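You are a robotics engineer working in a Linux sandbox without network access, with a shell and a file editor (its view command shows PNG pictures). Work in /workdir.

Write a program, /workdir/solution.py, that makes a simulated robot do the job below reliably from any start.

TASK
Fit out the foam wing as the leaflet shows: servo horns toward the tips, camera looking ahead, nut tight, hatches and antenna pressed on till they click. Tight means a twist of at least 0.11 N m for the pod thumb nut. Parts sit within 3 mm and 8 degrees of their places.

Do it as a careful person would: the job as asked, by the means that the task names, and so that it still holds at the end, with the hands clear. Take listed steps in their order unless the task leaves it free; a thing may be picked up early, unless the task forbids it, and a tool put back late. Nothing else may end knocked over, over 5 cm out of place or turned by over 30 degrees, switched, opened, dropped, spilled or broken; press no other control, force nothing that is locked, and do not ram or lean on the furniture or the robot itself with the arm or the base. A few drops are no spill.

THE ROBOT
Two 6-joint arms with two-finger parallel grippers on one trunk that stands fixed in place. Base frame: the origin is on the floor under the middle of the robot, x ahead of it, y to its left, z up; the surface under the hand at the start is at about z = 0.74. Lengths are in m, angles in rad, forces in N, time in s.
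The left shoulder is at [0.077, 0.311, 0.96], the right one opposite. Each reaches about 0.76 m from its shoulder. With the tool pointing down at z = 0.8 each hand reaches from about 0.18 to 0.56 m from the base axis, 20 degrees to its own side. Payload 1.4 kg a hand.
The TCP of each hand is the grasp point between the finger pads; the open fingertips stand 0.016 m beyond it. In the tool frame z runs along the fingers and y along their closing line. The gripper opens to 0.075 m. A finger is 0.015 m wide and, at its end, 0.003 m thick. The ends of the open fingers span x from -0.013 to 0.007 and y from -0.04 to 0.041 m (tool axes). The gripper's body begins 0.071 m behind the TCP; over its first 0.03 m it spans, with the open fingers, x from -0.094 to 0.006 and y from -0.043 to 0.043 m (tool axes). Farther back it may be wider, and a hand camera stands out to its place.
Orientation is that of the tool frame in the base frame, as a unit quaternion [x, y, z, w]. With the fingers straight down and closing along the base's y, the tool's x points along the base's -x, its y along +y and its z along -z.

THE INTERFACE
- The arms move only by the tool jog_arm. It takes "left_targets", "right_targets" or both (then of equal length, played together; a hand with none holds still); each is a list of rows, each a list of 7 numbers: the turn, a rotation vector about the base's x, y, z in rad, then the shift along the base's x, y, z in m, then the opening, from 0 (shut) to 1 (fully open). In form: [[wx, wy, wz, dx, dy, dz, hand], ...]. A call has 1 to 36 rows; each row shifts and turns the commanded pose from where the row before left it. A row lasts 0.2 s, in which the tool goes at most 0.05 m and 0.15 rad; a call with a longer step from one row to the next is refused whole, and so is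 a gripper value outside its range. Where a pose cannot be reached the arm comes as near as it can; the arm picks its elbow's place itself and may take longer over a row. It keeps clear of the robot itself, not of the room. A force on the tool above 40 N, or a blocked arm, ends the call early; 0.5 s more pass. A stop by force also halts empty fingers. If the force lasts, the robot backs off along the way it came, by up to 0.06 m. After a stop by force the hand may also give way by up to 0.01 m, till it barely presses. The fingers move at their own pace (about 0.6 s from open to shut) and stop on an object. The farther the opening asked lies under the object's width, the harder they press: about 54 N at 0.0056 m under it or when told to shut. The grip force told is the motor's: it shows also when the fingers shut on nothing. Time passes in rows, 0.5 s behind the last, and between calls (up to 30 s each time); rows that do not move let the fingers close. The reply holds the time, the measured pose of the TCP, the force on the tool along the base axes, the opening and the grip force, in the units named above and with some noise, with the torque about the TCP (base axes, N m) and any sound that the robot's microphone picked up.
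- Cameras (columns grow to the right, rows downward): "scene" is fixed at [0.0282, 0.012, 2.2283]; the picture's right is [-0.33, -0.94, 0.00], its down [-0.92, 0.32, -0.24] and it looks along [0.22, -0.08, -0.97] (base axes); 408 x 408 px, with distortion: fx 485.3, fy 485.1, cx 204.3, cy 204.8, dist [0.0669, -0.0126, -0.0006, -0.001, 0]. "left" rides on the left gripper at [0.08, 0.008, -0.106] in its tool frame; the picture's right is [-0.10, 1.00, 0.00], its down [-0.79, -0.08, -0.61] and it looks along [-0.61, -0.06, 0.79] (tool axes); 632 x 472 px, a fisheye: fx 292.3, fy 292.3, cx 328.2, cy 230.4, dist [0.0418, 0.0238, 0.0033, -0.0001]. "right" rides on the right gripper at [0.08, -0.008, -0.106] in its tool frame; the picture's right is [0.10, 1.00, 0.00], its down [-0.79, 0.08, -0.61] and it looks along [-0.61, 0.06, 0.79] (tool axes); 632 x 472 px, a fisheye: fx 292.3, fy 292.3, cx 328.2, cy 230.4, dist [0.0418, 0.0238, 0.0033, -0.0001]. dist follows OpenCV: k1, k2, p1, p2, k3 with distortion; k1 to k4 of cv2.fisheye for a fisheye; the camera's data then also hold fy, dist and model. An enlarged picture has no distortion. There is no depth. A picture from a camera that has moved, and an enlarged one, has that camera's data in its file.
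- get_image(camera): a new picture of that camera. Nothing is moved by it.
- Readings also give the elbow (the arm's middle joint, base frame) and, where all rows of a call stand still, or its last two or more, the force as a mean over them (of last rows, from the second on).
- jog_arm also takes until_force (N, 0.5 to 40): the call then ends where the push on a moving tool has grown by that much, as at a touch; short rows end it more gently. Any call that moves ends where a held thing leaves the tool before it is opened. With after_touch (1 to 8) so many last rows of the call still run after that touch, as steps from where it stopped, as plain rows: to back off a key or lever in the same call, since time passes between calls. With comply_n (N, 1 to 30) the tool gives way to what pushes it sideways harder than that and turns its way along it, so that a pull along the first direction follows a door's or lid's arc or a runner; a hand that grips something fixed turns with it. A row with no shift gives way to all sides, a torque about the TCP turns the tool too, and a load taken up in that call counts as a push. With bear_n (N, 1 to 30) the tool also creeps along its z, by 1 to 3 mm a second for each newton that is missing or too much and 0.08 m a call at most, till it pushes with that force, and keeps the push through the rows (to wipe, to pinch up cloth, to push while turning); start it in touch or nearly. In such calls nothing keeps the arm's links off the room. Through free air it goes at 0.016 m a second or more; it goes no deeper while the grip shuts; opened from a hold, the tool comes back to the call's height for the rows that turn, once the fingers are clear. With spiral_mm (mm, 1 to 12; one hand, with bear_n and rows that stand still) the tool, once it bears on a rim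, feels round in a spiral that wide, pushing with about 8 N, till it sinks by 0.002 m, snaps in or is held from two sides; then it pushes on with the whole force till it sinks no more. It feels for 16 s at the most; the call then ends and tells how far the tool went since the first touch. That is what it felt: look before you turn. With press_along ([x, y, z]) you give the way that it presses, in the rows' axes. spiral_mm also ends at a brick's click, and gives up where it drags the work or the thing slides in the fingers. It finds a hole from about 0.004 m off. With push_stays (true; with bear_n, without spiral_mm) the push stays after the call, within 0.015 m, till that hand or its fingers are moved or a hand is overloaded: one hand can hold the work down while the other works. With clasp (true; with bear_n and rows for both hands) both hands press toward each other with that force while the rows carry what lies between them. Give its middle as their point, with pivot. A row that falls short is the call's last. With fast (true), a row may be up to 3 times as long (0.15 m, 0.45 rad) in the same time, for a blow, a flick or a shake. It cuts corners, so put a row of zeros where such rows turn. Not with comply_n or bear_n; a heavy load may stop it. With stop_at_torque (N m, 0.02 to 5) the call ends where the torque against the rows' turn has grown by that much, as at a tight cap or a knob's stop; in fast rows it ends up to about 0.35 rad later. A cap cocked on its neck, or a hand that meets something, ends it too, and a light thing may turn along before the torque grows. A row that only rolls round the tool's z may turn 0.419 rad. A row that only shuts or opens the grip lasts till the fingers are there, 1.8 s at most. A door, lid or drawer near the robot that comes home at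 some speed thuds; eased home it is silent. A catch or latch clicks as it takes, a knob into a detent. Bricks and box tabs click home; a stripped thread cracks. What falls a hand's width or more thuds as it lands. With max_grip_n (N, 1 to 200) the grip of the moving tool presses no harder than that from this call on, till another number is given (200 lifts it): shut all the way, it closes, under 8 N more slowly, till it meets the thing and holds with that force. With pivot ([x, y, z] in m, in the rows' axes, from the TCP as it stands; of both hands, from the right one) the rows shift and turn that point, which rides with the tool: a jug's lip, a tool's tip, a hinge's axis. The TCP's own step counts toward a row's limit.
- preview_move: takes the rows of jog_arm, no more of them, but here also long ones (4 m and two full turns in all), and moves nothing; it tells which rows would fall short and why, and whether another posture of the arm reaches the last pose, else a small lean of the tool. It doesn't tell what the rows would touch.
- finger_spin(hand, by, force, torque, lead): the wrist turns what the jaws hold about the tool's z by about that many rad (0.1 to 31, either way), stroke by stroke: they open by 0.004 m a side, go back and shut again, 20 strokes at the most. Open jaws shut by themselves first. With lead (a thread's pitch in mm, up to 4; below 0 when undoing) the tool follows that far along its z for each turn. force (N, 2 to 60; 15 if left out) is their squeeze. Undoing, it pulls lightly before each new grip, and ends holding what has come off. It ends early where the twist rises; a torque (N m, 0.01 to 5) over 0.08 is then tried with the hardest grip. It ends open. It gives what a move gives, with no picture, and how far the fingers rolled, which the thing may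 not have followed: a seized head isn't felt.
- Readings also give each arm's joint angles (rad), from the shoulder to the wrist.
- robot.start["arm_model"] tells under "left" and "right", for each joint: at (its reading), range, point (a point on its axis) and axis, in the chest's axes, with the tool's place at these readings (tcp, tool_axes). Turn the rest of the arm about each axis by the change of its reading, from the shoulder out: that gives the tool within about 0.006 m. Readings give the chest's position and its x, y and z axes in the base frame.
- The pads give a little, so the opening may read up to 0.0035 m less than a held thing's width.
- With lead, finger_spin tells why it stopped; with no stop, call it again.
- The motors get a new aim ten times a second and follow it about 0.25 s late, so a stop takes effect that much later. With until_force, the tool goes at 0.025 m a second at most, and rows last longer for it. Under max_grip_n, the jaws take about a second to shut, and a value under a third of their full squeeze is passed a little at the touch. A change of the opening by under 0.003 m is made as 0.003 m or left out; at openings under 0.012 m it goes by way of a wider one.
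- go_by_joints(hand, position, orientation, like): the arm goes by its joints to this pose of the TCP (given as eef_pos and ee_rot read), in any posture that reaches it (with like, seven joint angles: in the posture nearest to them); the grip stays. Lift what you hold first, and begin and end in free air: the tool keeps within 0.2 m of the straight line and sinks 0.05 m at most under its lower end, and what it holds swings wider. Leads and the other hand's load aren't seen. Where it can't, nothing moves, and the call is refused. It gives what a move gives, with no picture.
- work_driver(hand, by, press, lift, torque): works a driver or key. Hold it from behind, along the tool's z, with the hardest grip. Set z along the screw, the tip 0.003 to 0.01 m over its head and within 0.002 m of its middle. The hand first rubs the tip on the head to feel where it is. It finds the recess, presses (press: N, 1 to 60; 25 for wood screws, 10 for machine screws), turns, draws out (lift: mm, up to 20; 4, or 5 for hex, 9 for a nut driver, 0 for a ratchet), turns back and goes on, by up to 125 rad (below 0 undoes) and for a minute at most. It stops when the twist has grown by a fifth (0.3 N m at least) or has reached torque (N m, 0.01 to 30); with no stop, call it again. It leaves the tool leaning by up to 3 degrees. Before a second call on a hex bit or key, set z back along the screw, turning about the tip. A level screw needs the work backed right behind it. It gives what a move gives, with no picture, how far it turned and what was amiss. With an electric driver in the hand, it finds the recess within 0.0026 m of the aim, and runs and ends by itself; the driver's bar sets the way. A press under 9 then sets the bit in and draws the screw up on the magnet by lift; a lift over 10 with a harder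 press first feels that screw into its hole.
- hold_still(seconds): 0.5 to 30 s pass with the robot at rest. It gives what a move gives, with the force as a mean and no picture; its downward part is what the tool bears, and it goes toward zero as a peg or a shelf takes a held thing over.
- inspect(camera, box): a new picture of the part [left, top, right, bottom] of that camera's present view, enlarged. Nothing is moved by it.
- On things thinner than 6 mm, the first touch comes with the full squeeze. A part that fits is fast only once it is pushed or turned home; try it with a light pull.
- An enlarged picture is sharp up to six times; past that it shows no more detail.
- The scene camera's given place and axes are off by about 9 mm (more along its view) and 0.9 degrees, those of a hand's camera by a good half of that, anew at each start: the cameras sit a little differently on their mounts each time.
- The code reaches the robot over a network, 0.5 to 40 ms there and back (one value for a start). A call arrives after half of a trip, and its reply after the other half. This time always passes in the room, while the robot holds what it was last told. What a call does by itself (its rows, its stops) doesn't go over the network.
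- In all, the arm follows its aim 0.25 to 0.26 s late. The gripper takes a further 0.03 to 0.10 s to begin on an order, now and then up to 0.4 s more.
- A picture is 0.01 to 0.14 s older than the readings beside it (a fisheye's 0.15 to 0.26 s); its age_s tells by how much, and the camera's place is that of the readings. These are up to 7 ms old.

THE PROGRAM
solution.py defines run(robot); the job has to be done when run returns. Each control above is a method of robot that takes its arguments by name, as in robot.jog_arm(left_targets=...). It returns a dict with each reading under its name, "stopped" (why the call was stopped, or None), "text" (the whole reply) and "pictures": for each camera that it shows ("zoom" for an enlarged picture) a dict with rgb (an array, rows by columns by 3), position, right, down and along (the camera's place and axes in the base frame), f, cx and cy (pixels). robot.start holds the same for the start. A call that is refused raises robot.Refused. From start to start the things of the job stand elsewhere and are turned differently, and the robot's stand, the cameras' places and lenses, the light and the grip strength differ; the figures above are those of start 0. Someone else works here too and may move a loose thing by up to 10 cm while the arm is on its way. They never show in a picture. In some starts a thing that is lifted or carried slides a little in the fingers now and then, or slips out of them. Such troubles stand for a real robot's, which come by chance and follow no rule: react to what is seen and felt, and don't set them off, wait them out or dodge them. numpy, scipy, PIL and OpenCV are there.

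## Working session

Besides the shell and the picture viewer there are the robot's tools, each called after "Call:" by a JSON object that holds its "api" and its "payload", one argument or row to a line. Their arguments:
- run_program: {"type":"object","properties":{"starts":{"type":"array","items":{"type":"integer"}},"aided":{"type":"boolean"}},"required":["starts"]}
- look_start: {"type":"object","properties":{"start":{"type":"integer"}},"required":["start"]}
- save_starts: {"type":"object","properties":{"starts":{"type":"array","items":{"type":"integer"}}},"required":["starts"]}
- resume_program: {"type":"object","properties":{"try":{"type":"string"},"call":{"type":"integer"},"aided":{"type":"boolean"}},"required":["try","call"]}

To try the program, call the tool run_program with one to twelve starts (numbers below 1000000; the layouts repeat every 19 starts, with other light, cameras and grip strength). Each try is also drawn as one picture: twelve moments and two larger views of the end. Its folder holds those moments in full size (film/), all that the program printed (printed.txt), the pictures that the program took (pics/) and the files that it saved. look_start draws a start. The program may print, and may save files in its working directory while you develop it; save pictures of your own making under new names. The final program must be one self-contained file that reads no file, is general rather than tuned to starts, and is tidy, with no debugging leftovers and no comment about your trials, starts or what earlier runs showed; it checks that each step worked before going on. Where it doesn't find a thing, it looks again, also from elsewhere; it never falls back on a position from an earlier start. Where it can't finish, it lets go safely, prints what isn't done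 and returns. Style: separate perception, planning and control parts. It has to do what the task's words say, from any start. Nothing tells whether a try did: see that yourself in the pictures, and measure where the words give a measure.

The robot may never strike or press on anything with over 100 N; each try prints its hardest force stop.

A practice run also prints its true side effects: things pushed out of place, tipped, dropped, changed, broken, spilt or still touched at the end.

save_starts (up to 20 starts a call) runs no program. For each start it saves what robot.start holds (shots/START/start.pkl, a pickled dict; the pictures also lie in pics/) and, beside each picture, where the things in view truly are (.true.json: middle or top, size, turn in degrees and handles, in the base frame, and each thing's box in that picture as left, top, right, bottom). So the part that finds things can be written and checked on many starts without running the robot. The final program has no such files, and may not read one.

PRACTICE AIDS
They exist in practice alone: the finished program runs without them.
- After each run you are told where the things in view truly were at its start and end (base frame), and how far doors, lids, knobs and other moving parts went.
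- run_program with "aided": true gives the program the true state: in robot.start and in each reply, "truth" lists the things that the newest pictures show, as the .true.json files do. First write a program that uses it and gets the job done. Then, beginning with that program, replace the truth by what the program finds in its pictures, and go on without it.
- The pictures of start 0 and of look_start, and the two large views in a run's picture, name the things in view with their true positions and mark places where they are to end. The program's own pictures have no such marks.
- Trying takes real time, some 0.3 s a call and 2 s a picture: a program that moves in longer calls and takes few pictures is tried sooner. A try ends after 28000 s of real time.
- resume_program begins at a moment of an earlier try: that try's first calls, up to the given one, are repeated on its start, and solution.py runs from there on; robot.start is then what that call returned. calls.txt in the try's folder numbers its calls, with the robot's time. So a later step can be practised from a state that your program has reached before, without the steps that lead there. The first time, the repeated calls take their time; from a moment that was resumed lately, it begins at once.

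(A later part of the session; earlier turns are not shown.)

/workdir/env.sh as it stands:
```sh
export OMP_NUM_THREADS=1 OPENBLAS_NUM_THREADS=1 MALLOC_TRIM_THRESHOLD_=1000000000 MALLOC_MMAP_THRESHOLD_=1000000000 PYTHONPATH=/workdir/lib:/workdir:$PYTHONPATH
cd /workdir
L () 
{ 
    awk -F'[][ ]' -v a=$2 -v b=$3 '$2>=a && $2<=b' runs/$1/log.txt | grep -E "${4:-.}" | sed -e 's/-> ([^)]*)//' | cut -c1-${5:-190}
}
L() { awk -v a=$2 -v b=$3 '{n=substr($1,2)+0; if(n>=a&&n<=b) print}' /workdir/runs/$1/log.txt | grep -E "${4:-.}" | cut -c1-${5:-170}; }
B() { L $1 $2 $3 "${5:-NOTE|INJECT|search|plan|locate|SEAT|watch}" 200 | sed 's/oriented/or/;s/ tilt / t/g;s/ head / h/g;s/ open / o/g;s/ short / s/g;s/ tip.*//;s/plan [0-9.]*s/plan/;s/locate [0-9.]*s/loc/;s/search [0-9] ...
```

Call:
{"api": "run_program", "payload": {
  "starts": [200,201,202,203,204,205,206,207,208,209,210,211],
  "aided": true
}}

```text
start 200: the program ran to its end; ended at 1179 s after 830 calls; force stops 0; side effects: none; picture: runs/035_start200/film.png
truly, at the start (base frame, m): foam wing middle [0.323, -0.132, 0.758], turned -90.0 degrees; carbon spar middle [0.376, -0.42, 0.75], turned -3.0 degrees; wing battery middle [0.264, 0.266, 0.756], turned -93.0 degrees; radio receiver middle [0.241, 0.207, 0.751], turned -93.0 degrees; autopilot module middle [0.344, 0.262, 0.752], turned -93.0 degrees; motor driver middle [0.501, 0.306, 0.749], turned 156.0 degrees; wing camera middle [0.398, 0.197, 0.757], turned -93.0 degrees; satellite receiver middle [0.341, 0.2, 0.752], turned -93.0 degrees; video transmitter middle [0.402, 0.259, 0.755], turned -93.0 degrees; servo middle [0.219, 0.152, 0.756], turned 29.0 degrees; servo middle [0.298, 0.15, 0.756], turned -93.0 degrees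; wing fin middle [0.373, 0.148, 0.783], turned -93.0 degrees; wing fin middle [0.455, 0.144, 0.783], turned -93.0 degrees; motor pod middle [0.454, 0.226, 0.759], turned -93.0 degrees; nose hatch middle [0.302, -0.476, 0.753], turned -93.0 degrees; tail hatch middle [0.43, -0.483, 0.752], turned -93.0 degrees
truly, at the end (base frame, m): foam wing middle [0.342, -0.133, 0.758], turned -91.0 degrees; carbon spar middle [0.359, -0.133, 0.756], turned 89.0 degrees; wing camera middle [0.213, -0.13, 0.772], turned -92.0 degrees; satellite receiver middle [0.33, -0.061, 0.762], turned 178.0 degrees; video transmitter middle [0.327, -0.205, 0.764], turned -1.0 degrees; servo middle [0.406, -0.012, 0.758], turned 88.0 degrees; servo middle [0.399, -0.256, 0.758], turned -91.0 degrees; wing fin middle [0.421, -0.336, 0.782], turned -92.0 degrees; wing fin middle [0.432, 0.066, 0.782], turned -92.0 degrees; motor pod middle [0.47, -0.136, 0.782], turned -92.0 degrees; nose hatch middle [0.293, -0.132, 0.777], turned -91.0 degrees; tail hatch middle [0.399, -0.135, 0.775], turned -92.0 degrees; pod thumb nut middle [0.448, -0.136, 0.777], turned -27.0 degrees; stubby antenna middle [0.327, -0.205, 0.79], turned -98.0 degrees; hatch tray middle [0.364, -0.487, 0.746], turned -93.0 degrees; wing gear tray middle [0.372, 0.21, 0.749], turned -93.0 degrees
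NOT DONE []

start 201: the program ran to its end; ended at 982 s after 752 calls; force stops 0; side effects: none; picture: runs/035_start201/film.png
truly, at the start (base frame, m): foam wing middle [0.269, 0.037, 0.758], turned -89.0 degrees; carbon spar middle [0.292, -0.255, 0.75], turned 2.0 degrees; wing battery middle [0.207, 0.422, 0.756], turned -90.0 degrees; radio receiver middle [0.187, 0.362, 0.751], turned -90.0 degrees; autopilot module middle [0.287, 0.422, 0.752], turned -90.0 degrees; motor driver middle [0.223, 0.372, 0.751], turned -56.0 degrees; wing camera middle [0.344, 0.36, 0.757], turned -90.0 degrees; satellite receiver middle [0.287, 0.36, 0.752], turned -90.0 degrees; video transmitter middle [0.345, 0.422, 0.755], turned -90.0 degrees; servo middle [0.191, 0.308, 0.756], turned -90.0 degrees; servo middle [0.233, 0.308, 0.756], turned 33.0 degrees; wing fin middle [0.322, 0.31, 0.783], turned -90.0 degrees; wing fin middle [0.404, 0.311, 0.783], turned -90.0 degrees; motor pod middle [0.399, 0.393, 0.759], turned -90.0 degrees; nose hatch middle [0.224, -0.318, 0.753], turned -88.0 degrees; tail hatch middle [0.352, -0.312, 0.752], turned -88.0 degrees
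truly, at the end (base frame, m): foam wing middle [0.33, 0.05, 0.758], turned -92.0 degrees; carbon spar middle [0.348, 0.049, 0.756], turned 88.0 degrees; wing camera middle [0.201, 0.054, 0.772], turned -91.0 degrees; satellite receiver middle [0.319, 0.122, 0.762], turned 88.0 degrees; video transmitter middle [0.315, -0.021, 0.764], turned 178.0 degrees; servo middle [0.388, -0.074, 0.758], turned -91.0 degrees; servo middle [0.394, 0.17, 0.758], turned 88.0 degrees; wing fin middle [0.42, 0.25, 0.782], turned -91.0 degrees; wing fin middle [0.409, -0.156, 0.782], turned -92.0 degrees; motor pod middle [0.458, 0.046, 0.782], turned -91.0 degrees; nose hatch middle [0.281, 0.051, 0.777], turned -92.0 degrees; tail hatch middle [0.387, 0.048, 0.775], turned -92.0 degrees; pod thumb nut middle [0.436, 0.047, 0.777], turned 92.0 degrees; stubby antenna middle [0.315, -0.021, 0.79], turned -2.0 degrees; wing gear tray middle [0.322, 0.371, 0.749], turned -91.0 degrees; hatch tray middle [0.286, -0.323, 0.746], turned -88.0 degrees
NOT DONE []

start 202: the program ran to its end; ended at 1082 s after 775 calls; force stops 0; side effects: none; picture: runs/035_start202/film.png
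truly, at the start (base frame, m): foam wing middle [0.43, -0.071, 0.758], turned -92.0 degrees; carbon spar middle [0.44, -0.351, 0.75], turned 2.0 degrees; wing battery middle [0.356, 0.32, 0.756], turned -90.0 degrees; radio receiver middle [0.312, 0.262, 0.751], turned 82.0 degrees; autopilot module middle [0.436, 0.32, 0.752], turned -90.0 degrees; motor driver middle [0.38, 0.26, 0.751], turned -90.0 degrees; wing camera middle [0.482, 0.274, 0.757], turned 175.0 degrees; satellite receiver middle [0.436, 0.258, 0.752], turned -90.0 degrees; video transmitter middle [0.494, 0.32, 0.755], turned -90.0 degrees; servo middle [0.34, 0.206, 0.756], turned -90.0 degrees; servo middle [0.396, 0.206, 0.756], turned -90.0 degrees; wing fin middle [0.471, 0.208, 0.783], turned -90.0 degrees; wing fin middle [0.553, 0.208, 0.783], turned -90.0 degrees; motor pod middle [0.548, 0.29, 0.759], turned -90.0 degrees; nose hatch middle [0.373, -0.414, 0.753], turned -88.0 degrees; tail hatch middle [0.485, -0.423, 0.752], turned -74.0 degrees
truly, at the end (base frame, m): foam wing middle [0.385, -0.057, 0.758], turned -92.0 degrees; carbon spar middle [0.403, -0.058, 0.756], turned 89.0 degrees; wing camera middle [0.256, -0.053, 0.772], turned -92.0 degrees; satellite receiver middle [0.373, 0.015, 0.762], turned 178.0 degrees; video transmitter middle [0.37, -0.129, 0.764], turned 88.0 degrees; servo middle [0.442, -0.181, 0.758], turned -91.0 degrees; servo middle [0.449, 0.063, 0.758], turned 88.0 degrees; wing fin middle [0.464, -0.262, 0.782], turned -92.0 degrees; wing fin middle [0.475, 0.143, 0.782], turned -92.0 degrees; motor pod middle [0.513, -0.061, 0.782], turned -93.0 degrees; nose hatch middle [0.336, -0.056, 0.777], turned -91.0 degrees; tail hatch middle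 [0.442, -0.059, 0.775], turned -92.0 degrees; pod thumb nut middle [0.491, -0.06, 0.777], turned 167.0 degrees; stubby antenna middle [0.37, -0.129, 0.79], turned 113.0 degrees; hatch tray middle [0.435, -0.42, 0.746], turned -88.0 degrees; wing gear tray middle [0.443, 0.27, 0.749], turned -90.0 degrees
NOT DONE []

start 203: the program ran to its end; ended at 959 s after 693 calls; force stops 0; side effects: none; picture: runs/035_start203/film.png
truly, at the start (base frame, m): foam wing middle [0.342, -0.071, 0.758], turned -92.0 degrees; carbon spar middle [0.37, -0.376, 0.75], turned -10.0 degrees; wing battery middle [0.259, 0.317, 0.756], turned -91.0 degrees; radio receiver middle [0.239, 0.257, 0.751], turned -91.0 degrees; autopilot module middle [0.339, 0.316, 0.752], turned -91.0 degrees; motor driver middle [0.283, 0.256, 0.751], turned -91.0 degrees; wing camera middle [0.396, 0.253, 0.757], turned -91.0 degrees; satellite receiver middle [0.339, 0.254, 0.752], turned -91.0 degrees; video transmitter middle [0.397, 0.315, 0.755], turned -91.0 degrees; servo middle [0.242, 0.203, 0.756], turned -91.0 degrees; servo middle [0.296, 0.192, 0.756], turned 67.0 degrees; wing fin middle [0.373, 0.203, 0.783], turned -91.0 degrees; wing fin middle [0.455, 0.202, 0.783], turned -91.0 degrees; motor pod middle [0.451, 0.284, 0.759], turned -91.0 degrees; nose hatch middle [0.29, -0.423, 0.753], turned -100.0 degrees; tail hatch middle [0.416, -0.446, 0.752], turned -100.0 degrees
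truly, at the end (base frame, m): foam wing middle [0.338, -0.071, 0.758], turned -93.0 degrees; carbon spar middle [0.355, -0.072, 0.756], turned 87.0 degrees; wing camera middle [0.209, -0.064, 0.772], turned -93.0 degrees; satellite receiver middle [0.328, 0.001, 0.762], turned 177.0 degrees; video transmitter middle [0.32, -0.143, 0.764], turned 177.0 degrees; servo middle [0.405, 0.047, 0.758], turned 87.0 degrees; servo middle [0.391, -0.196, 0.758], turned -93.0 degrees; wing fin middle [0.41, -0.278, 0.782], turned -94.0 degrees; wing fin middle [0.433, 0.126, 0.782], turned -93.0 degrees; motor pod middle [0.465, -0.079, 0.782], turned -94.0 degrees; nose hatch middle [0.289, -0.069, 0.777], turned -94.0 degrees; tail hatch middle [0.394, -0.075, 0.775], turned -93.0 degrees; pod thumb nut middle [0.443, -0.077, 0.777], turned 165.0 degrees; stubby antenna middle [0.32, -0.143, 0.79], turned 96.0 degrees; hatch tray middle [0.35, -0.442, 0.746], turned -100.0 degrees; wing gear tray middle [0.347, 0.265, 0.749], turned -91.0 degrees
NOT DONE []

start 204: the program ran to its end; ended at 1064 s after 767 calls; force stops 0; side effects: none; picture: runs/035_start204/film.png
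truly, at the start (base frame, m): foam wing middle [0.294, -0.125, 0.758], turned -90.0 degrees; carbon spar middle [0.306, -0.405, 0.75], turned -2.0 degrees; wing battery middle [0.206, 0.27, 0.756], turned -90.0 degrees; radio receiver middle [0.186, 0.21, 0.751], turned -90.0 degrees; autopilot module middle [0.294, 0.282, 0.752], turned -59.0 degrees; motor driver middle [0.23, 0.21, 0.751], turned -90.0 degrees; wing camera middle [0.344, 0.208, 0.757], turned -90.0 degrees; satellite receiver middle [0.286, 0.208, 0.752], turned -90.0 degrees; video transmitter middle [0.344, 0.27, 0.755], turned -90.0 degrees; servo middle [0.206, 0.153, 0.756], turned 113.0 degrees; servo middle [0.246, 0.156, 0.756], turned -90.0 degrees; wing fin middle [0.321, 0.158, 0.783], turned -90.0 degrees; wing fin middle [0.403, 0.158, 0.783], turned -90.0 degrees; motor pod middle [0.398, 0.24, 0.759], turned -90.0 degrees; nose hatch middle [0.234, -0.462, 0.753], turned -92.0 degrees; tail hatch middle [0.362, -0.467, 0.752], turned -92.0 degrees
truly, at the end (base frame, m): foam wing middle [0.342, -0.113, 0.758], turned -94.0 degrees; carbon spar middle [0.36, -0.114, 0.756], turned 86.0 degrees; video transmitter middle [0.323, -0.184, 0.764], turned -94.0 degrees; servo middle [0.411, 0.004, 0.758], turned 86.0 degrees; servo middle [0.394, -0.239, 0.758], turned -94.0 degrees; wing fin middle [0.411, -0.321, 0.782], turned -94.0 degrees; wing fin middle [0.441, 0.083, 0.782], turned -94.0 degrees; motor pod middle [0.469, -0.122, 0.782], turned -95.0 degrees; nose hatch middle [0.293, -0.109, 0.777], turned -94.0 degrees; tail hatch middle [0.399, -0.117, 0.775], turned -94.0 degrees; pod thumb nut middle [0.448, -0.12, 0.777], turned -28.0 degrees; stubby antenna middle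 [0.323, -0.184, 0.79], turned 108.0 degrees; hatch tray middle [0.23, -0.511, 0.746], turned -95.0 degrees; flying wing leaflet middle [0.6, -0.498, 0.873], turned -76.0 degrees; wing gear tray middle [0.325, 0.221, 0.749], turned -91.0 degrees
NOT DONE []

start 205: the program ran to its end; ended at 1125 s after 827 calls; force stops 0; side effects: none; picture: runs/035_start205/film.png
truly, at the start (base frame, m): foam wing middle [0.447, 0.011, 0.758], turned -90.0 degrees; carbon spar middle [0.452, -0.252, 0.75], turned 0.0 degrees; wing battery middle [0.35, 0.411, 0.756], turned -78.0 degrees; radio receiver middle [0.343, 0.348, 0.751], turned -78.0 degrees; autopilot module middle [0.429, 0.427, 0.752], turned -78.0 degrees; motor driver middle [0.512, 0.277, 0.747], turned 175.0 degrees; wing camera middle [0.498, 0.379, 0.757], turned -78.0 degrees; satellite receiver middle [0.442, 0.367, 0.752], turned -78.0 degrees; video transmitter middle [0.485, 0.44, 0.755], turned -78.0 degrees; servo middle [0.358, 0.296, 0.756], turned -78.0 degrees; servo middle [0.413, 0.308, 0.756], turned -78.0 degrees; wing fin middle [0.486, 0.325, 0.783], turned -78.0 degrees; wing fin middle [0.566, 0.342, 0.783], turned -78.0 degrees; motor pod middle [0.544, 0.421, 0.759], turned -78.0 degrees; nose hatch middle [0.382, -0.312, 0.753], turned -90.0 degrees; tail hatch middle [0.512, -0.352, 0.752], turned 127.0 degrees
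truly, at the end (base frame, m): foam wing middle [0.341, 0.041, 0.758], turned -92.0 degrees; carbon spar middle [0.359, 0.04, 0.756], turned 88.0 degrees; wing camera middle [0.212, 0.047, 0.772], turned -92.0 degrees; satellite receiver middle [0.331, 0.113, 0.762], turned 88.0 degrees; video transmitter middle [0.325, -0.03, 0.764], turned 87.0 degrees; servo middle [0.408, 0.16, 0.758], turned 87.0 degrees; servo middle [0.397, -0.084, 0.758], turned -92.0 degrees; wing fin middle [0.417, -0.165, 0.782], turned -92.0 degrees; wing fin middle [0.434, 0.239, 0.782], turned -93.0 degrees; motor pod middle [0.469, 0.035, 0.782], turned -94.0 degrees; nose hatch middle [0.293, 0.043, 0.777], turned -93.0 degrees; tail hatch middle [0.398, 0.038, 0.775], turned 88.0 degrees; pod thumb nut middle [0.447, 0.036, 0.777], turned -129.0 degrees; stubby antenna middle [0.325, -0.03, 0.79], turned 11.0 degrees; wing gear tray middle [0.447, 0.38, 0.749], turned -78.0 degrees; hatch tray middle [0.444, -0.32, 0.746], turned -90.0 degrees
NOT DONE []

start 206: the program ran to its end; ended at 926 s after 672 calls; force stops 0; side effects: none; picture: runs/035_start206/film.png
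truly, at the start (base frame, m): foam wing middle [0.348, -0.11, 0.758], turned -89.0 degrees; carbon spar middle [0.384, -0.403, 0.75], turned -6.0 degrees; wing battery middle [0.26, 0.29, 0.756], turned -92.0 degrees; radio receiver middle [0.237, 0.231, 0.751], turned -92.0 degrees; autopilot module middle [0.326, 0.285, 0.752], turned 91.0 degrees; motor driver middle [0.281, 0.229, 0.751], turned -92.0 degrees; wing camera middle [0.395, 0.222, 0.757], turned -92.0 degrees; satellite receiver middle [0.337, 0.225, 0.752], turned -92.0 degrees; video transmitter middle [0.372, 0.275, 0.755], turned 147.0 degrees; servo middle [0.239, 0.177, 0.756], turned -92.0 degrees; servo middle [0.295, 0.175, 0.756], turned -92.0 degrees; wing fin middle [0.37, 0.173, 0.783], turned -92.0 degrees; wing fin middle [0.452, 0.17, 0.783], turned -92.0 degrees; motor pod middle [0.451, 0.252, 0.759], turned -92.0 degrees; nose hatch middle [0.308, -0.455, 0.753], turned -96.0 degrees; tail hatch middle [0.471, -0.47, 0.752], turned -173.0 degrees
truly, at the end (base frame, m): foam wing middle [0.367, -0.093, 0.758], turned -88.0 degrees; carbon spar middle [0.385, -0.092, 0.756], turned 92.0 degrees; wing camera middle [0.238, -0.098, 0.772], turned -88.0 degrees; satellite receiver middle [0.351, -0.022, 0.762], turned 92.0 degrees; video transmitter middle [0.357, -0.166, 0.764], turned 3.0 degrees; servo middle [0.432, -0.213, 0.758], turned -88.0 degrees; servo middle [0.423, 0.031, 0.758], turned 92.0 degrees; wing fin middle [0.459, -0.292, 0.782], turned -89.0 degrees; wing fin middle [0.444, 0.112, 0.782], turned -88.0 degrees; motor pod middle [0.495, -0.088, 0.782], turned -89.0 degrees; nose hatch middle [0.318, -0.095, 0.777], turned -88.0 degrees; tail hatch middle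 [0.424, -0.091, 0.775], turned -88.0 degrees; pod thumb nut middle [0.473, -0.089, 0.777], turned 4.0 degrees; stubby antenna middle [0.357, -0.166, 0.79], turned 94.0 degrees; hatch tray middle [0.369, -0.47, 0.746], turned -96.0 degrees; wing gear tray middle [0.346, 0.236, 0.749], turned -92.0 degrees
NOT DONE []

start 207: the program ran to its end; ended at 1134 s after 880 calls; force stops 0; side effects: none; picture: runs/035_start207/film.png
truly, at the start (base frame, m): foam wing middle [0.353, -0.169, 0.758], turned -89.0 degrees; carbon spar middle [0.385, -0.444, 0.75], turned -2.0 degrees; wing battery middle [0.256, 0.22, 0.756], turned -90.0 degrees; radio receiver middle [0.236, 0.16, 0.751], turned -90.0 degrees; autopilot module middle [0.336, 0.22, 0.752], turned -90.0 degrees; motor driver middle [0.284, 0.171, 0.751], turned 110.0 degrees; wing camera middle [0.38, 0.166, 0.757], turned 41.0 degrees; satellite receiver middle [0.336, 0.158, 0.752], turned -90.0 degrees; video transmitter middle [0.394, 0.22, 0.755], turned -90.0 degrees; servo middle [0.24, 0.106, 0.756], turned -90.0 degrees; servo middle [0.296, 0.106, 0.756], turned -90.0 degrees; wing fin middle [0.371, 0.108, 0.783], turned -90.0 degrees; wing fin middle [0.453, 0.108, 0.783], turned -90.0 degrees; motor pod middle [0.448, 0.19, 0.759], turned -90.0 degrees; nose hatch middle [0.314, -0.502, 0.753], turned -92.0 degrees; tail hatch middle [0.482, -0.561, 0.752], turned -77.0 degrees
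truly, at the end (base frame, m): foam wing middle [0.364, -0.162, 0.758], turned -90.0 degrees; carbon spar middle [0.381, -0.161, 0.756], turned 90.0 degrees; wing camera middle [0.235, -0.163, 0.772], turned -90.0 degrees; satellite receiver middle [0.35, -0.09, 0.762], turned -90.0 degrees; video transmitter middle [0.351, -0.234, 0.764], turned -179.0 degrees; servo middle [0.425, -0.283, 0.758], turned -90.0 degrees; servo middle [0.423, -0.039, 0.758], turned 90.0 degrees; wing fin middle [0.449, -0.363, 0.782], turned -90.0 degrees; wing fin middle [0.447, 0.041, 0.782], turned -89.0 degrees; motor pod middle [0.491, -0.161, 0.782], turned -90.0 degrees; nose hatch middle [0.315, -0.162, 0.777], turned -90.0 degrees; tail hatch middle [0.421, -0.161, 0.775], turned -89.0 degrees; pod thumb nut middle [0.47, -0.161, 0.777], turned -65.0 degrees; stubby antenna middle [0.351, -0.234, 0.79], turned 103.0 degrees; hatch tray middle [0.375, -0.511, 0.746], turned -91.0 degrees; wing gear tray middle [0.344, 0.17, 0.749], turned -90.0 degrees
NOT DONE []

start 208: the program ran to its end; ended at 1031 s after 785 calls; force stops 0; side effects: none; picture: runs/035_start208/film.png
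truly, at the start (base frame, m): foam wing middle [0.336, 0.031, 0.758], turned -92.0 degrees; carbon spar middle [0.333, -0.239, 0.75], turned -1.0 degrees; wing battery middle [0.267, 0.445, 0.756], turned -97.0 degrees; radio receiver middle [0.24, 0.388, 0.751], turned -97.0 degrees; autopilot module middle [0.336, 0.436, 0.752], turned -13.0 degrees; motor driver middle [0.284, 0.382, 0.751], turned -97.0 degrees; wing camera middle [0.397, 0.367, 0.757], turned -97.0 degrees; satellite receiver middle [0.339, 0.374, 0.752], turned -97.0 degrees; video transmitter middle [0.404, 0.428, 0.755], turned -97.0 degrees; servo middle [0.225, 0.334, 0.756], turned -104.0 degrees; servo middle [0.294, 0.327, 0.756], turned -97.0 degrees; wing fin middle [0.368, 0.32, 0.783], turned -97.0 degrees; wing fin middle [0.45, 0.31, 0.783], turned -97.0 degrees; motor pod middle [0.454, 0.392, 0.759], turned -97.0 degrees; nose hatch middle [0.262, -0.297, 0.753], turned -91.0 degrees; tail hatch middle [0.39, -0.3, 0.752], turned -91.0 degrees
truly, at the end (base frame, m): foam wing middle [0.341, 0.038, 0.758], turned -94.0 degrees; carbon spar middle [0.359, 0.037, 0.756], turned 86.0 degrees; wing camera middle [0.213, 0.048, 0.772], turned -94.0 degrees; satellite receiver middle [0.333, 0.111, 0.762], turned 176.0 degrees; video transmitter middle [0.324, -0.033, 0.764], turned 86.0 degrees; servo middle [0.393, -0.088, 0.758], turned -94.0 degrees; servo middle [0.41, 0.156, 0.758], turned 86.0 degrees; wing fin middle [0.44, 0.234, 0.782], turned -93.0 degrees; wing fin middle [0.411, -0.168, 0.782], turned -94.0 degrees; motor pod middle [0.469, 0.029, 0.782], turned -95.0 degrees; nose hatch middle [0.292, 0.042, 0.777], turned -94.0 degrees; tail hatch middle [0.398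, 0.034, 0.775], turned -94.0 degrees; pod thumb nut middle [0.447, 0.03, 0.777], turned -67.0 degrees; stubby antenna middle [0.324, -0.033, 0.79], turned 97.0 degrees; wing gear tray middle [0.349, 0.384, 0.749], turned -97.0 degrees; hatch tray middle [0.324, -0.306, 0.746], turned -91.0 degrees
NOT DONE []

start 209: the program ran to its end; ended at 869 s after 648 calls; force stops 0; side effects: none; picture: runs/035_start209/film.png
truly, at the start (base frame, m): foam wing middle [0.391, -0.112, 0.758], turned -89.0 degrees; carbon spar middle [0.407, -0.395, 0.75], turned -2.0 degrees; wing battery middle [0.315, 0.284, 0.756], turned -93.0 degrees; radio receiver middle [0.283, 0.213, 0.751], turned 99.0 degrees; autopilot module middle [0.394, 0.28, 0.752], turned -93.0 degrees; motor driver middle [0.335, 0.223, 0.751], turned -93.0 degrees; wing camera middle [0.449, 0.215, 0.757], turned -93.0 degrees; satellite receiver middle [0.391, 0.218, 0.752], turned -93.0 degrees; video transmitter middle [0.452, 0.277, 0.755], turned -93.0 degrees; servo middle [0.293, 0.171, 0.756], turned -93.0 degrees; servo middle [0.349, 0.168, 0.756], turned -93.0 degrees; wing fin middle [0.424, 0.166, 0.783], turned -93.0 degrees; wing fin middle [0.505, 0.162, 0.783], turned -93.0 degrees; motor pod middle [0.505, 0.244, 0.759], turned -93.0 degrees; nose hatch middle [0.334, -0.452, 0.753], turned -92.0 degrees; tail hatch middle [0.462, -0.457, 0.752], turned -92.0 degrees
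truly, at the end (base frame, m): foam wing middle [0.395, -0.095, 0.758], turned -87.0 degrees; carbon spar middle [0.413, -0.094, 0.756], turned 93.0 degrees; wing camera middle [0.266, -0.102, 0.772], turned -87.0 degrees; satellite receiver middle [0.378, -0.024, 0.762], turned 93.0 degrees; video transmitter middle [0.386, -0.168, 0.764], turned -176.0 degrees; servo middle [0.463, -0.214, 0.758], turned -87.0 degrees; servo middle [0.449, 0.03, 0.758], turned 93.0 degrees; wing fin middle [0.491, -0.292, 0.782], turned -87.0 degrees; wing fin middle [0.468, 0.111, 0.782], turned -87.0 degrees; motor pod middle [0.523, -0.088, 0.782], turned -88.0 degrees; nose hatch middle [0.346, -0.098, 0.777], turned -87.0 degrees; tail hatch middle [0.452, -0.092, 0.775], turned -87.0 degrees; pod thumb nut middle [0.501, -0.089, 0.777], turned -34.0 degrees; stubby antenna middle [0.386, -0.168, 0.79], turned 98.0 degrees; hatch tray middle [0.396, -0.462, 0.746], turned -92.0 degrees; wing gear tray middle [0.4, 0.231, 0.749], turned -92.0 degrees
NOT DONE []

start 210: the program ran to its end; ended at 1370 s after 1030 calls; force stops 0; side effects: none; picture: runs/035_start210/film.png
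truly, at the start (base frame, m): foam wing middle [0.381, -0.07, 0.758], turned -89.0 degrees; carbon spar middle [0.389, -0.355, 0.75], turned -3.0 degrees; wing battery middle [0.304, 0.315, 0.756], turned -88.0 degrees; radio receiver middle [0.287, 0.255, 0.751], turned -88.0 degrees; autopilot module middle [0.384, 0.319, 0.752], turned -88.0 degrees; motor driver middle [0.331, 0.256, 0.751], turned -88.0 degrees; wing camera middle [0.431, 0.266, 0.757], turned -174.0 degrees; satellite receiver middle [0.387, 0.257, 0.752], turned -88.0 degrees; video transmitter middle [0.442, 0.321, 0.755], turned -88.0 degrees; servo middle [0.293, 0.201, 0.756], turned -88.0 degrees; servo middle [0.349, 0.203, 0.756], turned -88.0 degrees; wing fin middle [0.424, 0.208, 0.783], turned -88.0 degrees; wing fin middle [0.506, 0.212, 0.783], turned -88.0 degrees; motor pod middle [0.498, 0.293, 0.759], turned -88.0 degrees; nose hatch middle [0.38, -0.42, 0.753], turned 83.0 degrees; tail hatch middle [0.489, -0.462, 0.752], turned -18.0 degrees
truly, at the end (base frame, m): foam wing middle [0.372, -0.101, 0.758], turned -103.0 degrees; carbon spar middle [0.389, -0.105, 0.756], turned 77.0 degrees; wing camera middle [0.246, -0.071, 0.772], turned -103.0 degrees; satellite receiver middle [0.375, -0.028, 0.762], turned 167.0 degrees; video transmitter middle [0.343, -0.169, 0.764], turned 77.0 degrees; servo middle [0.403, -0.233, 0.758], turned -103.0 degrees; servo middle [0.459, 0.004, 0.758], turned 77.0 degrees; wing fin middle [0.408, -0.317, 0.782], turned -103.0 degrees; wing fin middle [0.499, 0.075, 0.782], turned -103.0 degrees; motor pod middle [0.496, -0.13, 0.782], turned -104.0 degrees; nose hatch middle [0.324, -0.09, 0.777], turned 77.0 degrees; tail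 hatch middle [0.427, -0.114, 0.775], turned -103.0 degrees; pod thumb nut middle [0.475, -0.125, 0.777], turned 99.0 degrees; stubby antenna middle [0.343, -0.169, 0.79], turned 95.0 degrees; hatch tray middle [0.375, -0.432, 0.746], turned -95.0 degrees; wing gear tray middle [0.425, 0.211, 0.749], turned -103.0 degrees
NOT DONE []

start 211: the program ran to its end; ended at 1137 s after 840 calls; force stops 0; side effects: none; picture: runs/035_start211/film.png
truly, at the start (base frame, m): foam wing middle [0.433, -0.173, 0.758], turned -85.0 degrees; carbon spar middle [0.452, -0.452, 0.75], turned 0.0 degrees; wing battery middle [0.356, 0.22, 0.756], turned -90.0 degrees; radio receiver middle [0.336, 0.16, 0.751], turned -90.0 degrees; autopilot module middle [0.436, 0.22, 0.752], turned -90.0 degrees; motor driver middle [0.38, 0.16, 0.751], turned -90.0 degrees; wing camera middle [0.483, 0.162, 0.757], turned 176.0 degrees; satellite receiver middle [0.421, 0.169, 0.752], turned 163.0 degrees; video transmitter middle [0.494, 0.22, 0.755], turned -90.0 degrees; servo middle [0.34, 0.106, 0.756], turned -90.0 degrees; servo middle [0.396, 0.106, 0.756], turned -90.0 degrees; wing fin middle [0.471, 0.108, 0.783], turned -90.0 degrees; wing fin middle [0.553, 0.108, 0.783], turned -90.0 degrees; motor pod middle [0.548, 0.19, 0.759], turned -90.0 degrees; nose hatch middle [0.382, -0.512, 0.753], turned -90.0 degrees; tail hatch middle [0.492, -0.512, 0.752], turned 68.0 degrees
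truly, at the end (base frame, m): foam wing middle [0.393, -0.173, 0.758], turned -90.0 degrees; carbon spar middle [0.41, -0.173, 0.756], turned 90.0 degrees; wing camera middle [0.264, -0.173, 0.772], turned -90.0 degrees; satellite receiver middle [0.379, -0.101, 0.762], turned 0.0 degrees; video transmitter middle [0.38, -0.245, 0.764], turned 1.0 degrees; servo middle [0.454, -0.295, 0.758], turned -90.0 degrees; servo middle [0.453, -0.051, 0.758], turned 90.0 degrees; wing fin middle [0.478, -0.375, 0.782], turned -90.0 degrees; wing fin middle [0.477, 0.027, 0.782], turned -90.0 degrees; motor pod middle [0.521, -0.173, 0.782], turned -91.0 degrees; nose hatch middle [0.344, -0.174, 0.777], turned -90.0 degrees; tail hatch middle [0.45, -0.173, 0.775], turned 89.0 degrees; pod thumb nut middle [0.499, -0.173, 0.777], turned -80.0 degrees; stubby antenna middle [0.38, -0.245, 0.79], turned 129.0 degrees; hatch tray middle [0.444, -0.518, 0.746], turned -90.0 degrees; wing gear tray middle [0.444, 0.17, 0.749], turned -90.0 degrees
NOT DONE []
```

```bash
cd /workdir; source env.sh; cp -r src src_035; ls runs/035_start204 runs/035_start204/film; for k in $(seq 200 211); do echo "$k: $(grep NOTE runs/035_start$k/log.txt | cut -d' ' -f1,4- | tr '\n' ';' | cut -c1-400)"; done; grep -n "^KINDS" -A75 src/c_catalogue.py | cut -c1-190
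```

```text
runs/035_start204:
an
calls.txt
cp
film
film.png
log.txt
obs
pics
printed.txt
solution.py

runs/035_start204/film:
00_0s.png
01_47s.png
02_83s.png
03_119s.png
04_169s.png
05_236s.png
06_373s.png
07_520s.png
08_684s.png
09_804s.png
10_947s.png
11_1064s.png
200: [156 the battery slipped out of the fingers;[169 the fingers did not close on the battery;[441 the nut cannot be put in as it is held;[486 the nut sticks in the wing;[489 the left arm did not arrive: it fell short;[655 the antenna slipped out of the fingers;[668 the antenna slipped out of the fingers;
201: [209 the motor driver slipped out of the fingers;
202: [234 the receiver cannot be put in as it is held;
203: [106 the fingers did not close on the servo;
204: [166 the servo cannot be put in as it is held;
205: [596 the antenna slipped out of the fingers;
206: 
207: 
208: [569 the antenna slipped out of the fingers;
209: 
210: [71 the servo slipped out of the fingers;[294 the receiver does not go in;[461 the pod cannot be put in as it is held;[547 the fingers did not get around the wing;[561 the fingers did not get around the wing;[574 the fingers did not get around the wing;[587 the fingers did not get around the wing;[600 the fingers did not get around the wing;[613 the fingers did not get around the wing;[625 the fin
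211: 
280:KINDS = {
281-    "spar": Kind(Shape([block(5, 220, 0, 12, "black", 0.8)], spacing=2.5), "black", 2,
282-                 [Grip(0, (-2.5, -90, 0.8), (2.5, 90, 11.2)), Grip(2, (-1.7, -22, 0), (1.7, 22, 12))],
283-                 reversible=True, thin=True, tray="right"),
284-    "servo": Kind(make_servo(), "blue", 1, box_grips(23, 24, 12.1, 1), knobs=[(0, 6, 12.1)]),
285-    "battery": plain_kind(70, 34, 24, "yellow", 2.5, (22, 3.5)),
286-    "autopilot": plain_kind(26, 36, 16, "green", 0.9, (4.5, 11)),
287-    "receiver": plain_kind(14, 28, 15, "white", 0.8, (3, 5)),
288-    "motor driver": plain_kind(15, 36, 15, "red", 3.1, (2, 11)),
289-    "transmitter": Kind(make_transmitter(), "purple", 4, box_grips(28, 28, 10, 1), knobs=[(x, 0, 10) for x in (-10.5, 10.5)]),
290-    "satellite": Kind(Shape([block(24, 24, 0, 13, "black", 1), block(18.1, 18.1, 12, 17, "tan", 0.4)]), "black", 4,
291-                      box_grips(24, 24, 13, 1)),
292-    "pod": Kind(make_pod(), "crimson", 1, [Grip(1, (29, -10.9, 9), (32.5, 10.9, 29)), Grip(1, (-8, -15, 0), (33, 15, 3.5), 2)],
293-                knobs=[(7, y, 3.5) for y in (-10, 10)]),
294-    "nut": Kind(make_nut(), "teal", 24, [Grip(1, (-1, -8.85, 3), (1, 8.85, 12)), Grip(2, (-5, -5, 0), (5, 5, 12))], tray="right"),
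295-    "tail hatch": Kind(make_hatch(64, 16, "black"), "black", 2, [Grip(1, (-29, -27, 0), (29, 27, 11))], tray="right"),
296-    "nose hatch": Kind(make_hatch(114, 19, "orange"), "orange", 2, [Grip(1, (-54, -27, 0), (54, 27, 14))], tray="right"),
297-    "antenna": Kind(make_antenna(), "gold", 24, [Grip(1, (-1, -8.8, 31), (1, 8.8, 42.5)), Grip(2, (-4, -4, 0), (4, 4, 45))],
298-                    topples=True, tray="right"),
299-    "camera": Kind(make_camera(), "teal", 1, [Grip(1, (-3, -11.5, 10), (8, 11.5, 21.2)), Grip(0, (-9, -9, 0.8), (9, 9, 7.4), 1.5),
300-                                              Grip(2, (-3.7, -8.5, 0), (8, 8.5, 24.9), 1.5)], knobs=[(2, 0, 24.9)]),
301-    "fin": Kind(make_fin(), "orange", 1, [Grip(1, (18, -2, 46), (36, 2, 77)), Grip(0, (-29.8, -2, 0), (29.8, 2, 21))],
302-                thin=True, knobs=[(21, 0, 78)]),
303-}
304-
305-
306-@dataclass
307-class Tray:
308-    name: str
309-    body: Shape
310-    holders: list       # the kinds of part that it has holders for, each with its pose in the tray
311-
312-
313-TRAYS = {
314-    "left": Tray("gear tray", make_tray_body([(19.7, -61.9, 23, 5, 16), (101.7, -61.9, 23, 5, 16), (81.9, 20.1, 2, 2, 12)]),
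315-                 [("fin", shift(19.7, -61.9, TRAY_FLOOR)), ("fin", shift(101.7, -61.9, TRAY_FLOOR)),
316-                  ("pod", shift(81.9, 20.1, TRAY_FLOOR))]),
317-    "right": Tray("hatch tray", make_tray_body([(-82, 67.9, 10, 5.5, 12), (98, 67.9, 10, 5.5, 12), (35, -59, 2.5, 2.5, 12)]),
318-                  [("spar", shift(8, 67.9, TRAY_FLOOR) @ turn(Z, np.pi / 2))]),
319-}
320-
321-
322-@dataclass(eq=False)
323-class Seat:
324-    """A part's place in the wing.  Coming down, the part first touches at the height `rim` over its
325-    place; it may be let go anywhere below the height `caught`.  `rise` tells how much higher a
326-    pocket's rim is on its +x and its +y side than opposite.  `leans` limits, in degrees, how far the
327-    tool may lean toward its camera's side."""
328-    name: str
329-    kind: str
330-    frame: np.ndarray
331-    rim: float
332-    caught: float
333-    fit: str
334-    rise: tuple = (0, 0)
335-    leans: tuple = (-90, 90)
336-
337-    @property
338-    def clicks(self):
339-        return self.fit in ("clips", "post")
340-
341-
342-def deck_pocket(name, kind, x, floor):
343-    return Seat(name, kind, shift(x, 0, floor), DECK - floor, min(DECK - floor - 0.5, 9), "pocket")
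344-
345-
346-def panel_pocket(name, kind, x, y, floor, angle=0.0):
347-    half = KINDS[kind].shape.high[:2]
348-    rims = np.array([[wing_top(*(x, y) + side * half * way) for side in (1, -1)] for way in np.eye(2)]) - floor
349-    return Seat(name, kind, shift(x, y, floor) @ turn(Z, angle), rims.mean(), rims.min() - 0.5, "pocket", rims[:, 0] - rims[:, 1])
350-
351-
352-SEATS = [
353-    Seat("spar", "spar", shift(20, 0, 10), DECK - 10, 13.5, "slot"),
354-    panel_pocket("left servo", "servo", 63, 122, 6, np.pi),
355-    panel_pocket("right servo", "servo", 63, -122, 6),
```

View /workdir/runs/035_start205/film.png

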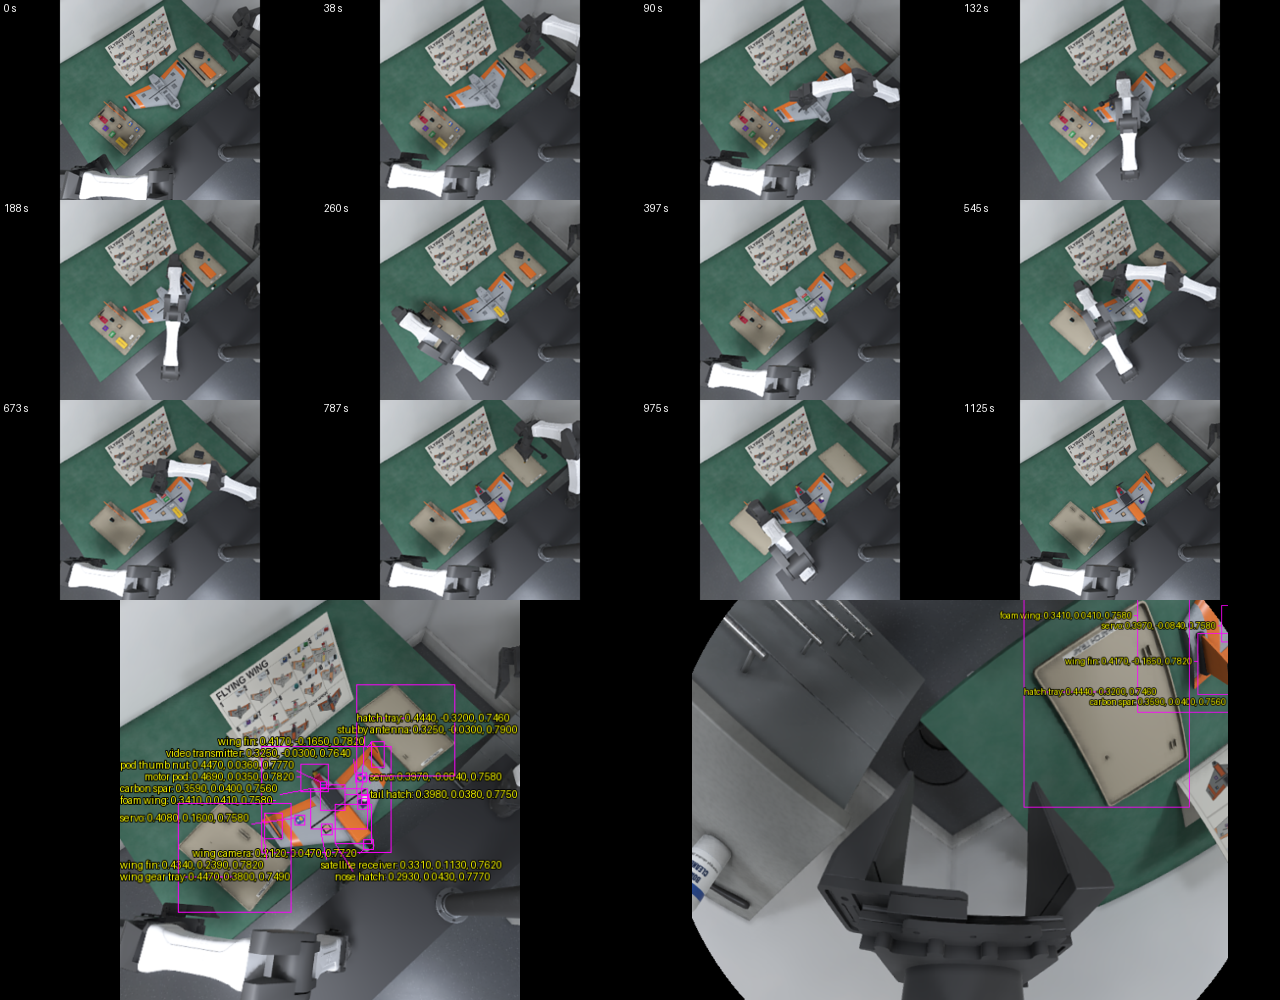

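```bash
cd /workdir; source env.sh; ls v | head -80 | tr '\n' ' '; sed -n 355,371p src/c_catalogue.py
```

```text
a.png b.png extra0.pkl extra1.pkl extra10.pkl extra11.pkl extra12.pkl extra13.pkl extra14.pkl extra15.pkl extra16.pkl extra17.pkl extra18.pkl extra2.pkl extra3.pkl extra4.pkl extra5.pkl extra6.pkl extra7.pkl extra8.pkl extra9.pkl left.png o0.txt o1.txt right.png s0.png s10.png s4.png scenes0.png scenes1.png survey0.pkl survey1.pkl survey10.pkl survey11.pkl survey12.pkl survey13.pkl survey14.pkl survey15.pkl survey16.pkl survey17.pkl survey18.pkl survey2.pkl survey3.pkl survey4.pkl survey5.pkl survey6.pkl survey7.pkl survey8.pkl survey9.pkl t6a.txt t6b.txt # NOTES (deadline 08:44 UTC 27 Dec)
    panel_pocket("right servo", "servo", 63, -122, 6),
    deck_pocket("battery", "battery", -61.1, 12),
    deck_pocket("autopilot", "autopilot", 46.9, 19),
    deck_pocket("radio receiver", "receiver", -7, 19),
    deck_pocket("motor driver", "motor driver", 75.1, 19),
    panel_pocket("video transmitter", "transmitter", -11, -72, 13),
    panel_pocket("satellite receiver", "satellite", -11, 72, 13),
    Seat("motor pod", "pod", shift(STUD_X, 0, DECK), 10, 3, "stud"),
    Seat("thumb nut", "nut", shift(STUD_X, 0, DECK + 3.5), 6.5, 4, "thread", leans=(10, 35)),
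    Seat("tail hatch", "tail hatch", shift(59, 0, DECK), 5, 3.5, "clips"),
    Seat("nose hatch", "nose hatch", shift(-47, 0, DECK), 5, 3.5, "clips"),
    Seat("antenna", "antenna", shift(-11, -72, 27), 8, 5, "post", leans=(-8, 8)),
    deck_pocket("camera", "camera", -123.2, 19),
    Seat("right fin", "fin", shift(79.2, -202, 3.3), 18.5, 13.5, "slot"),
    Seat("left fin", "fin", shift(79.2, 202, 3.3), 18.5, 13.5, "slot"),
]
NUT_SEAT = next(seat for seat in SEATS if seat.fit == "thread")
```

```bash
cd /workdir; source env.sh; for r in runs/00[1-4]*; do echo $r $(ls $r/pics | grep png | tr '\n' ' ' | cut -c1-700); done; cat mont.py
```

```text
runs/002_start0 000_left.png 000_right.png 000_scene.png 001_zoom.png 002_zoom.png 003_zoom.png 004_zoom.png 005_zoom.png 006_zoom.png 007_zoom.png 008_zoom.png 009_zoom.png 010_zoom.png 011_zoom.png 012_zoom.png 013_zoom.png
runs/003_start0 000_left.png 000_right.png 000_scene.png 003_right.png 058_right.png 059_zoom.png
runs/004_start0 000_left.png 000_right.png 000_scene.png 003_left.png 004_zoom.png 005_zoom.png 006_zoom.png 007_zoom.png 008_zoom.png 009_zoom.png 010_zoom.png 013_left.png 014_zoom.png 015_zoom.png 016_zoom.png 017_zoom.png 018_zoom.png 022_left.png 023_zoom.png 024_zoom.png 025_zoom.png 026_zoom.png 027_zoom.png 028_zoom.png 029_zoom.png 030_zoom.png 031_zoom.png 032_zoom.png 033_zoom.png 034_zoom.png 038_left.png 039_zoom.png 040_zoom.png 041_zoom.png 042_zoom.png 043_zoom.png 044_zoom.png 045_zoom.png 046_zoom.png 047_zoom.png 048_zoom.png 049_zoom.png 050_zoom.png 055_right.png 056_zoom.png 057_zoom.png 058_zoom.png 061_right.png 062_zoom.png 063_zoom.png 064_zoom.png 068_right.png 069_zoom.png 070_zo
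import sys
from PIL import Image, ImageDraw
def mont(files,out,cols=3,size=None,label=True):
    ims=[Image.open(f).convert('RGB') if isinstance(f,str) else Image.fromarray(f) for f in files]
    if size: ims=[im.resize((size,int(im.height*size/im.width)),Image.LANCZOS) for im in ims]
    w=max(i.width for i in ims);h=max(i.height for i in ims)
    rows=(len(ims)+cols-1)//cols
    W=Image.new('RGB',(w*cols,h*rows))
    for j,im in enumerate(ims):
        W.paste(im,((j%cols)*w,(j//cols)*h))
        if label: ImageDraw.Draw(W).text(((j%cols)*w+3,(j//cols)*h+3),files[j].split('/')[-1] if isinstance(files[j],str) else str(j),fill=(255,0,255))
    W.save(out)
if __name__=='__main__':
    mont(sys.argv[4:],sys.argv[1],int(sys.argv[2]),int(sys.argv[3]) or None)
```

```bash
cd /workdir; source env.sh; python3 mont.py v/a.png 4 420 runs/003_start0/pics/058_right.png runs/003_start0/pics/059_zoom.png $(ls runs/002_start0/pics/*zoom.png | head -10); ls -la runs/003_start0 | head -20
```

```text
total 956
drwxr-xr-x   4 agent agent   4096 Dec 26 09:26 .
drwxr-xr-x 141 agent agent   4096 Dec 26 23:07 ..
-rw-r--r--   1 agent agent    992 Jan  1  1970 calls.txt
drwxr-xr-x   2 agent agent   4096 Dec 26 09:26 film
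-rw-r--r--   1 agent agent 933311 Jan  1  1970 film.png
drwxr-xr-x   2 agent agent   4096 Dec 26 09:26 pics
-rw-r--r--   1 agent agent  12347 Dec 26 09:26 printed.txt
-rw-r--r--   1 agent agent   2414 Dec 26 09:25 solution.py
-rw-r--r--   1 agent agent      1 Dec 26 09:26 test.txt
```

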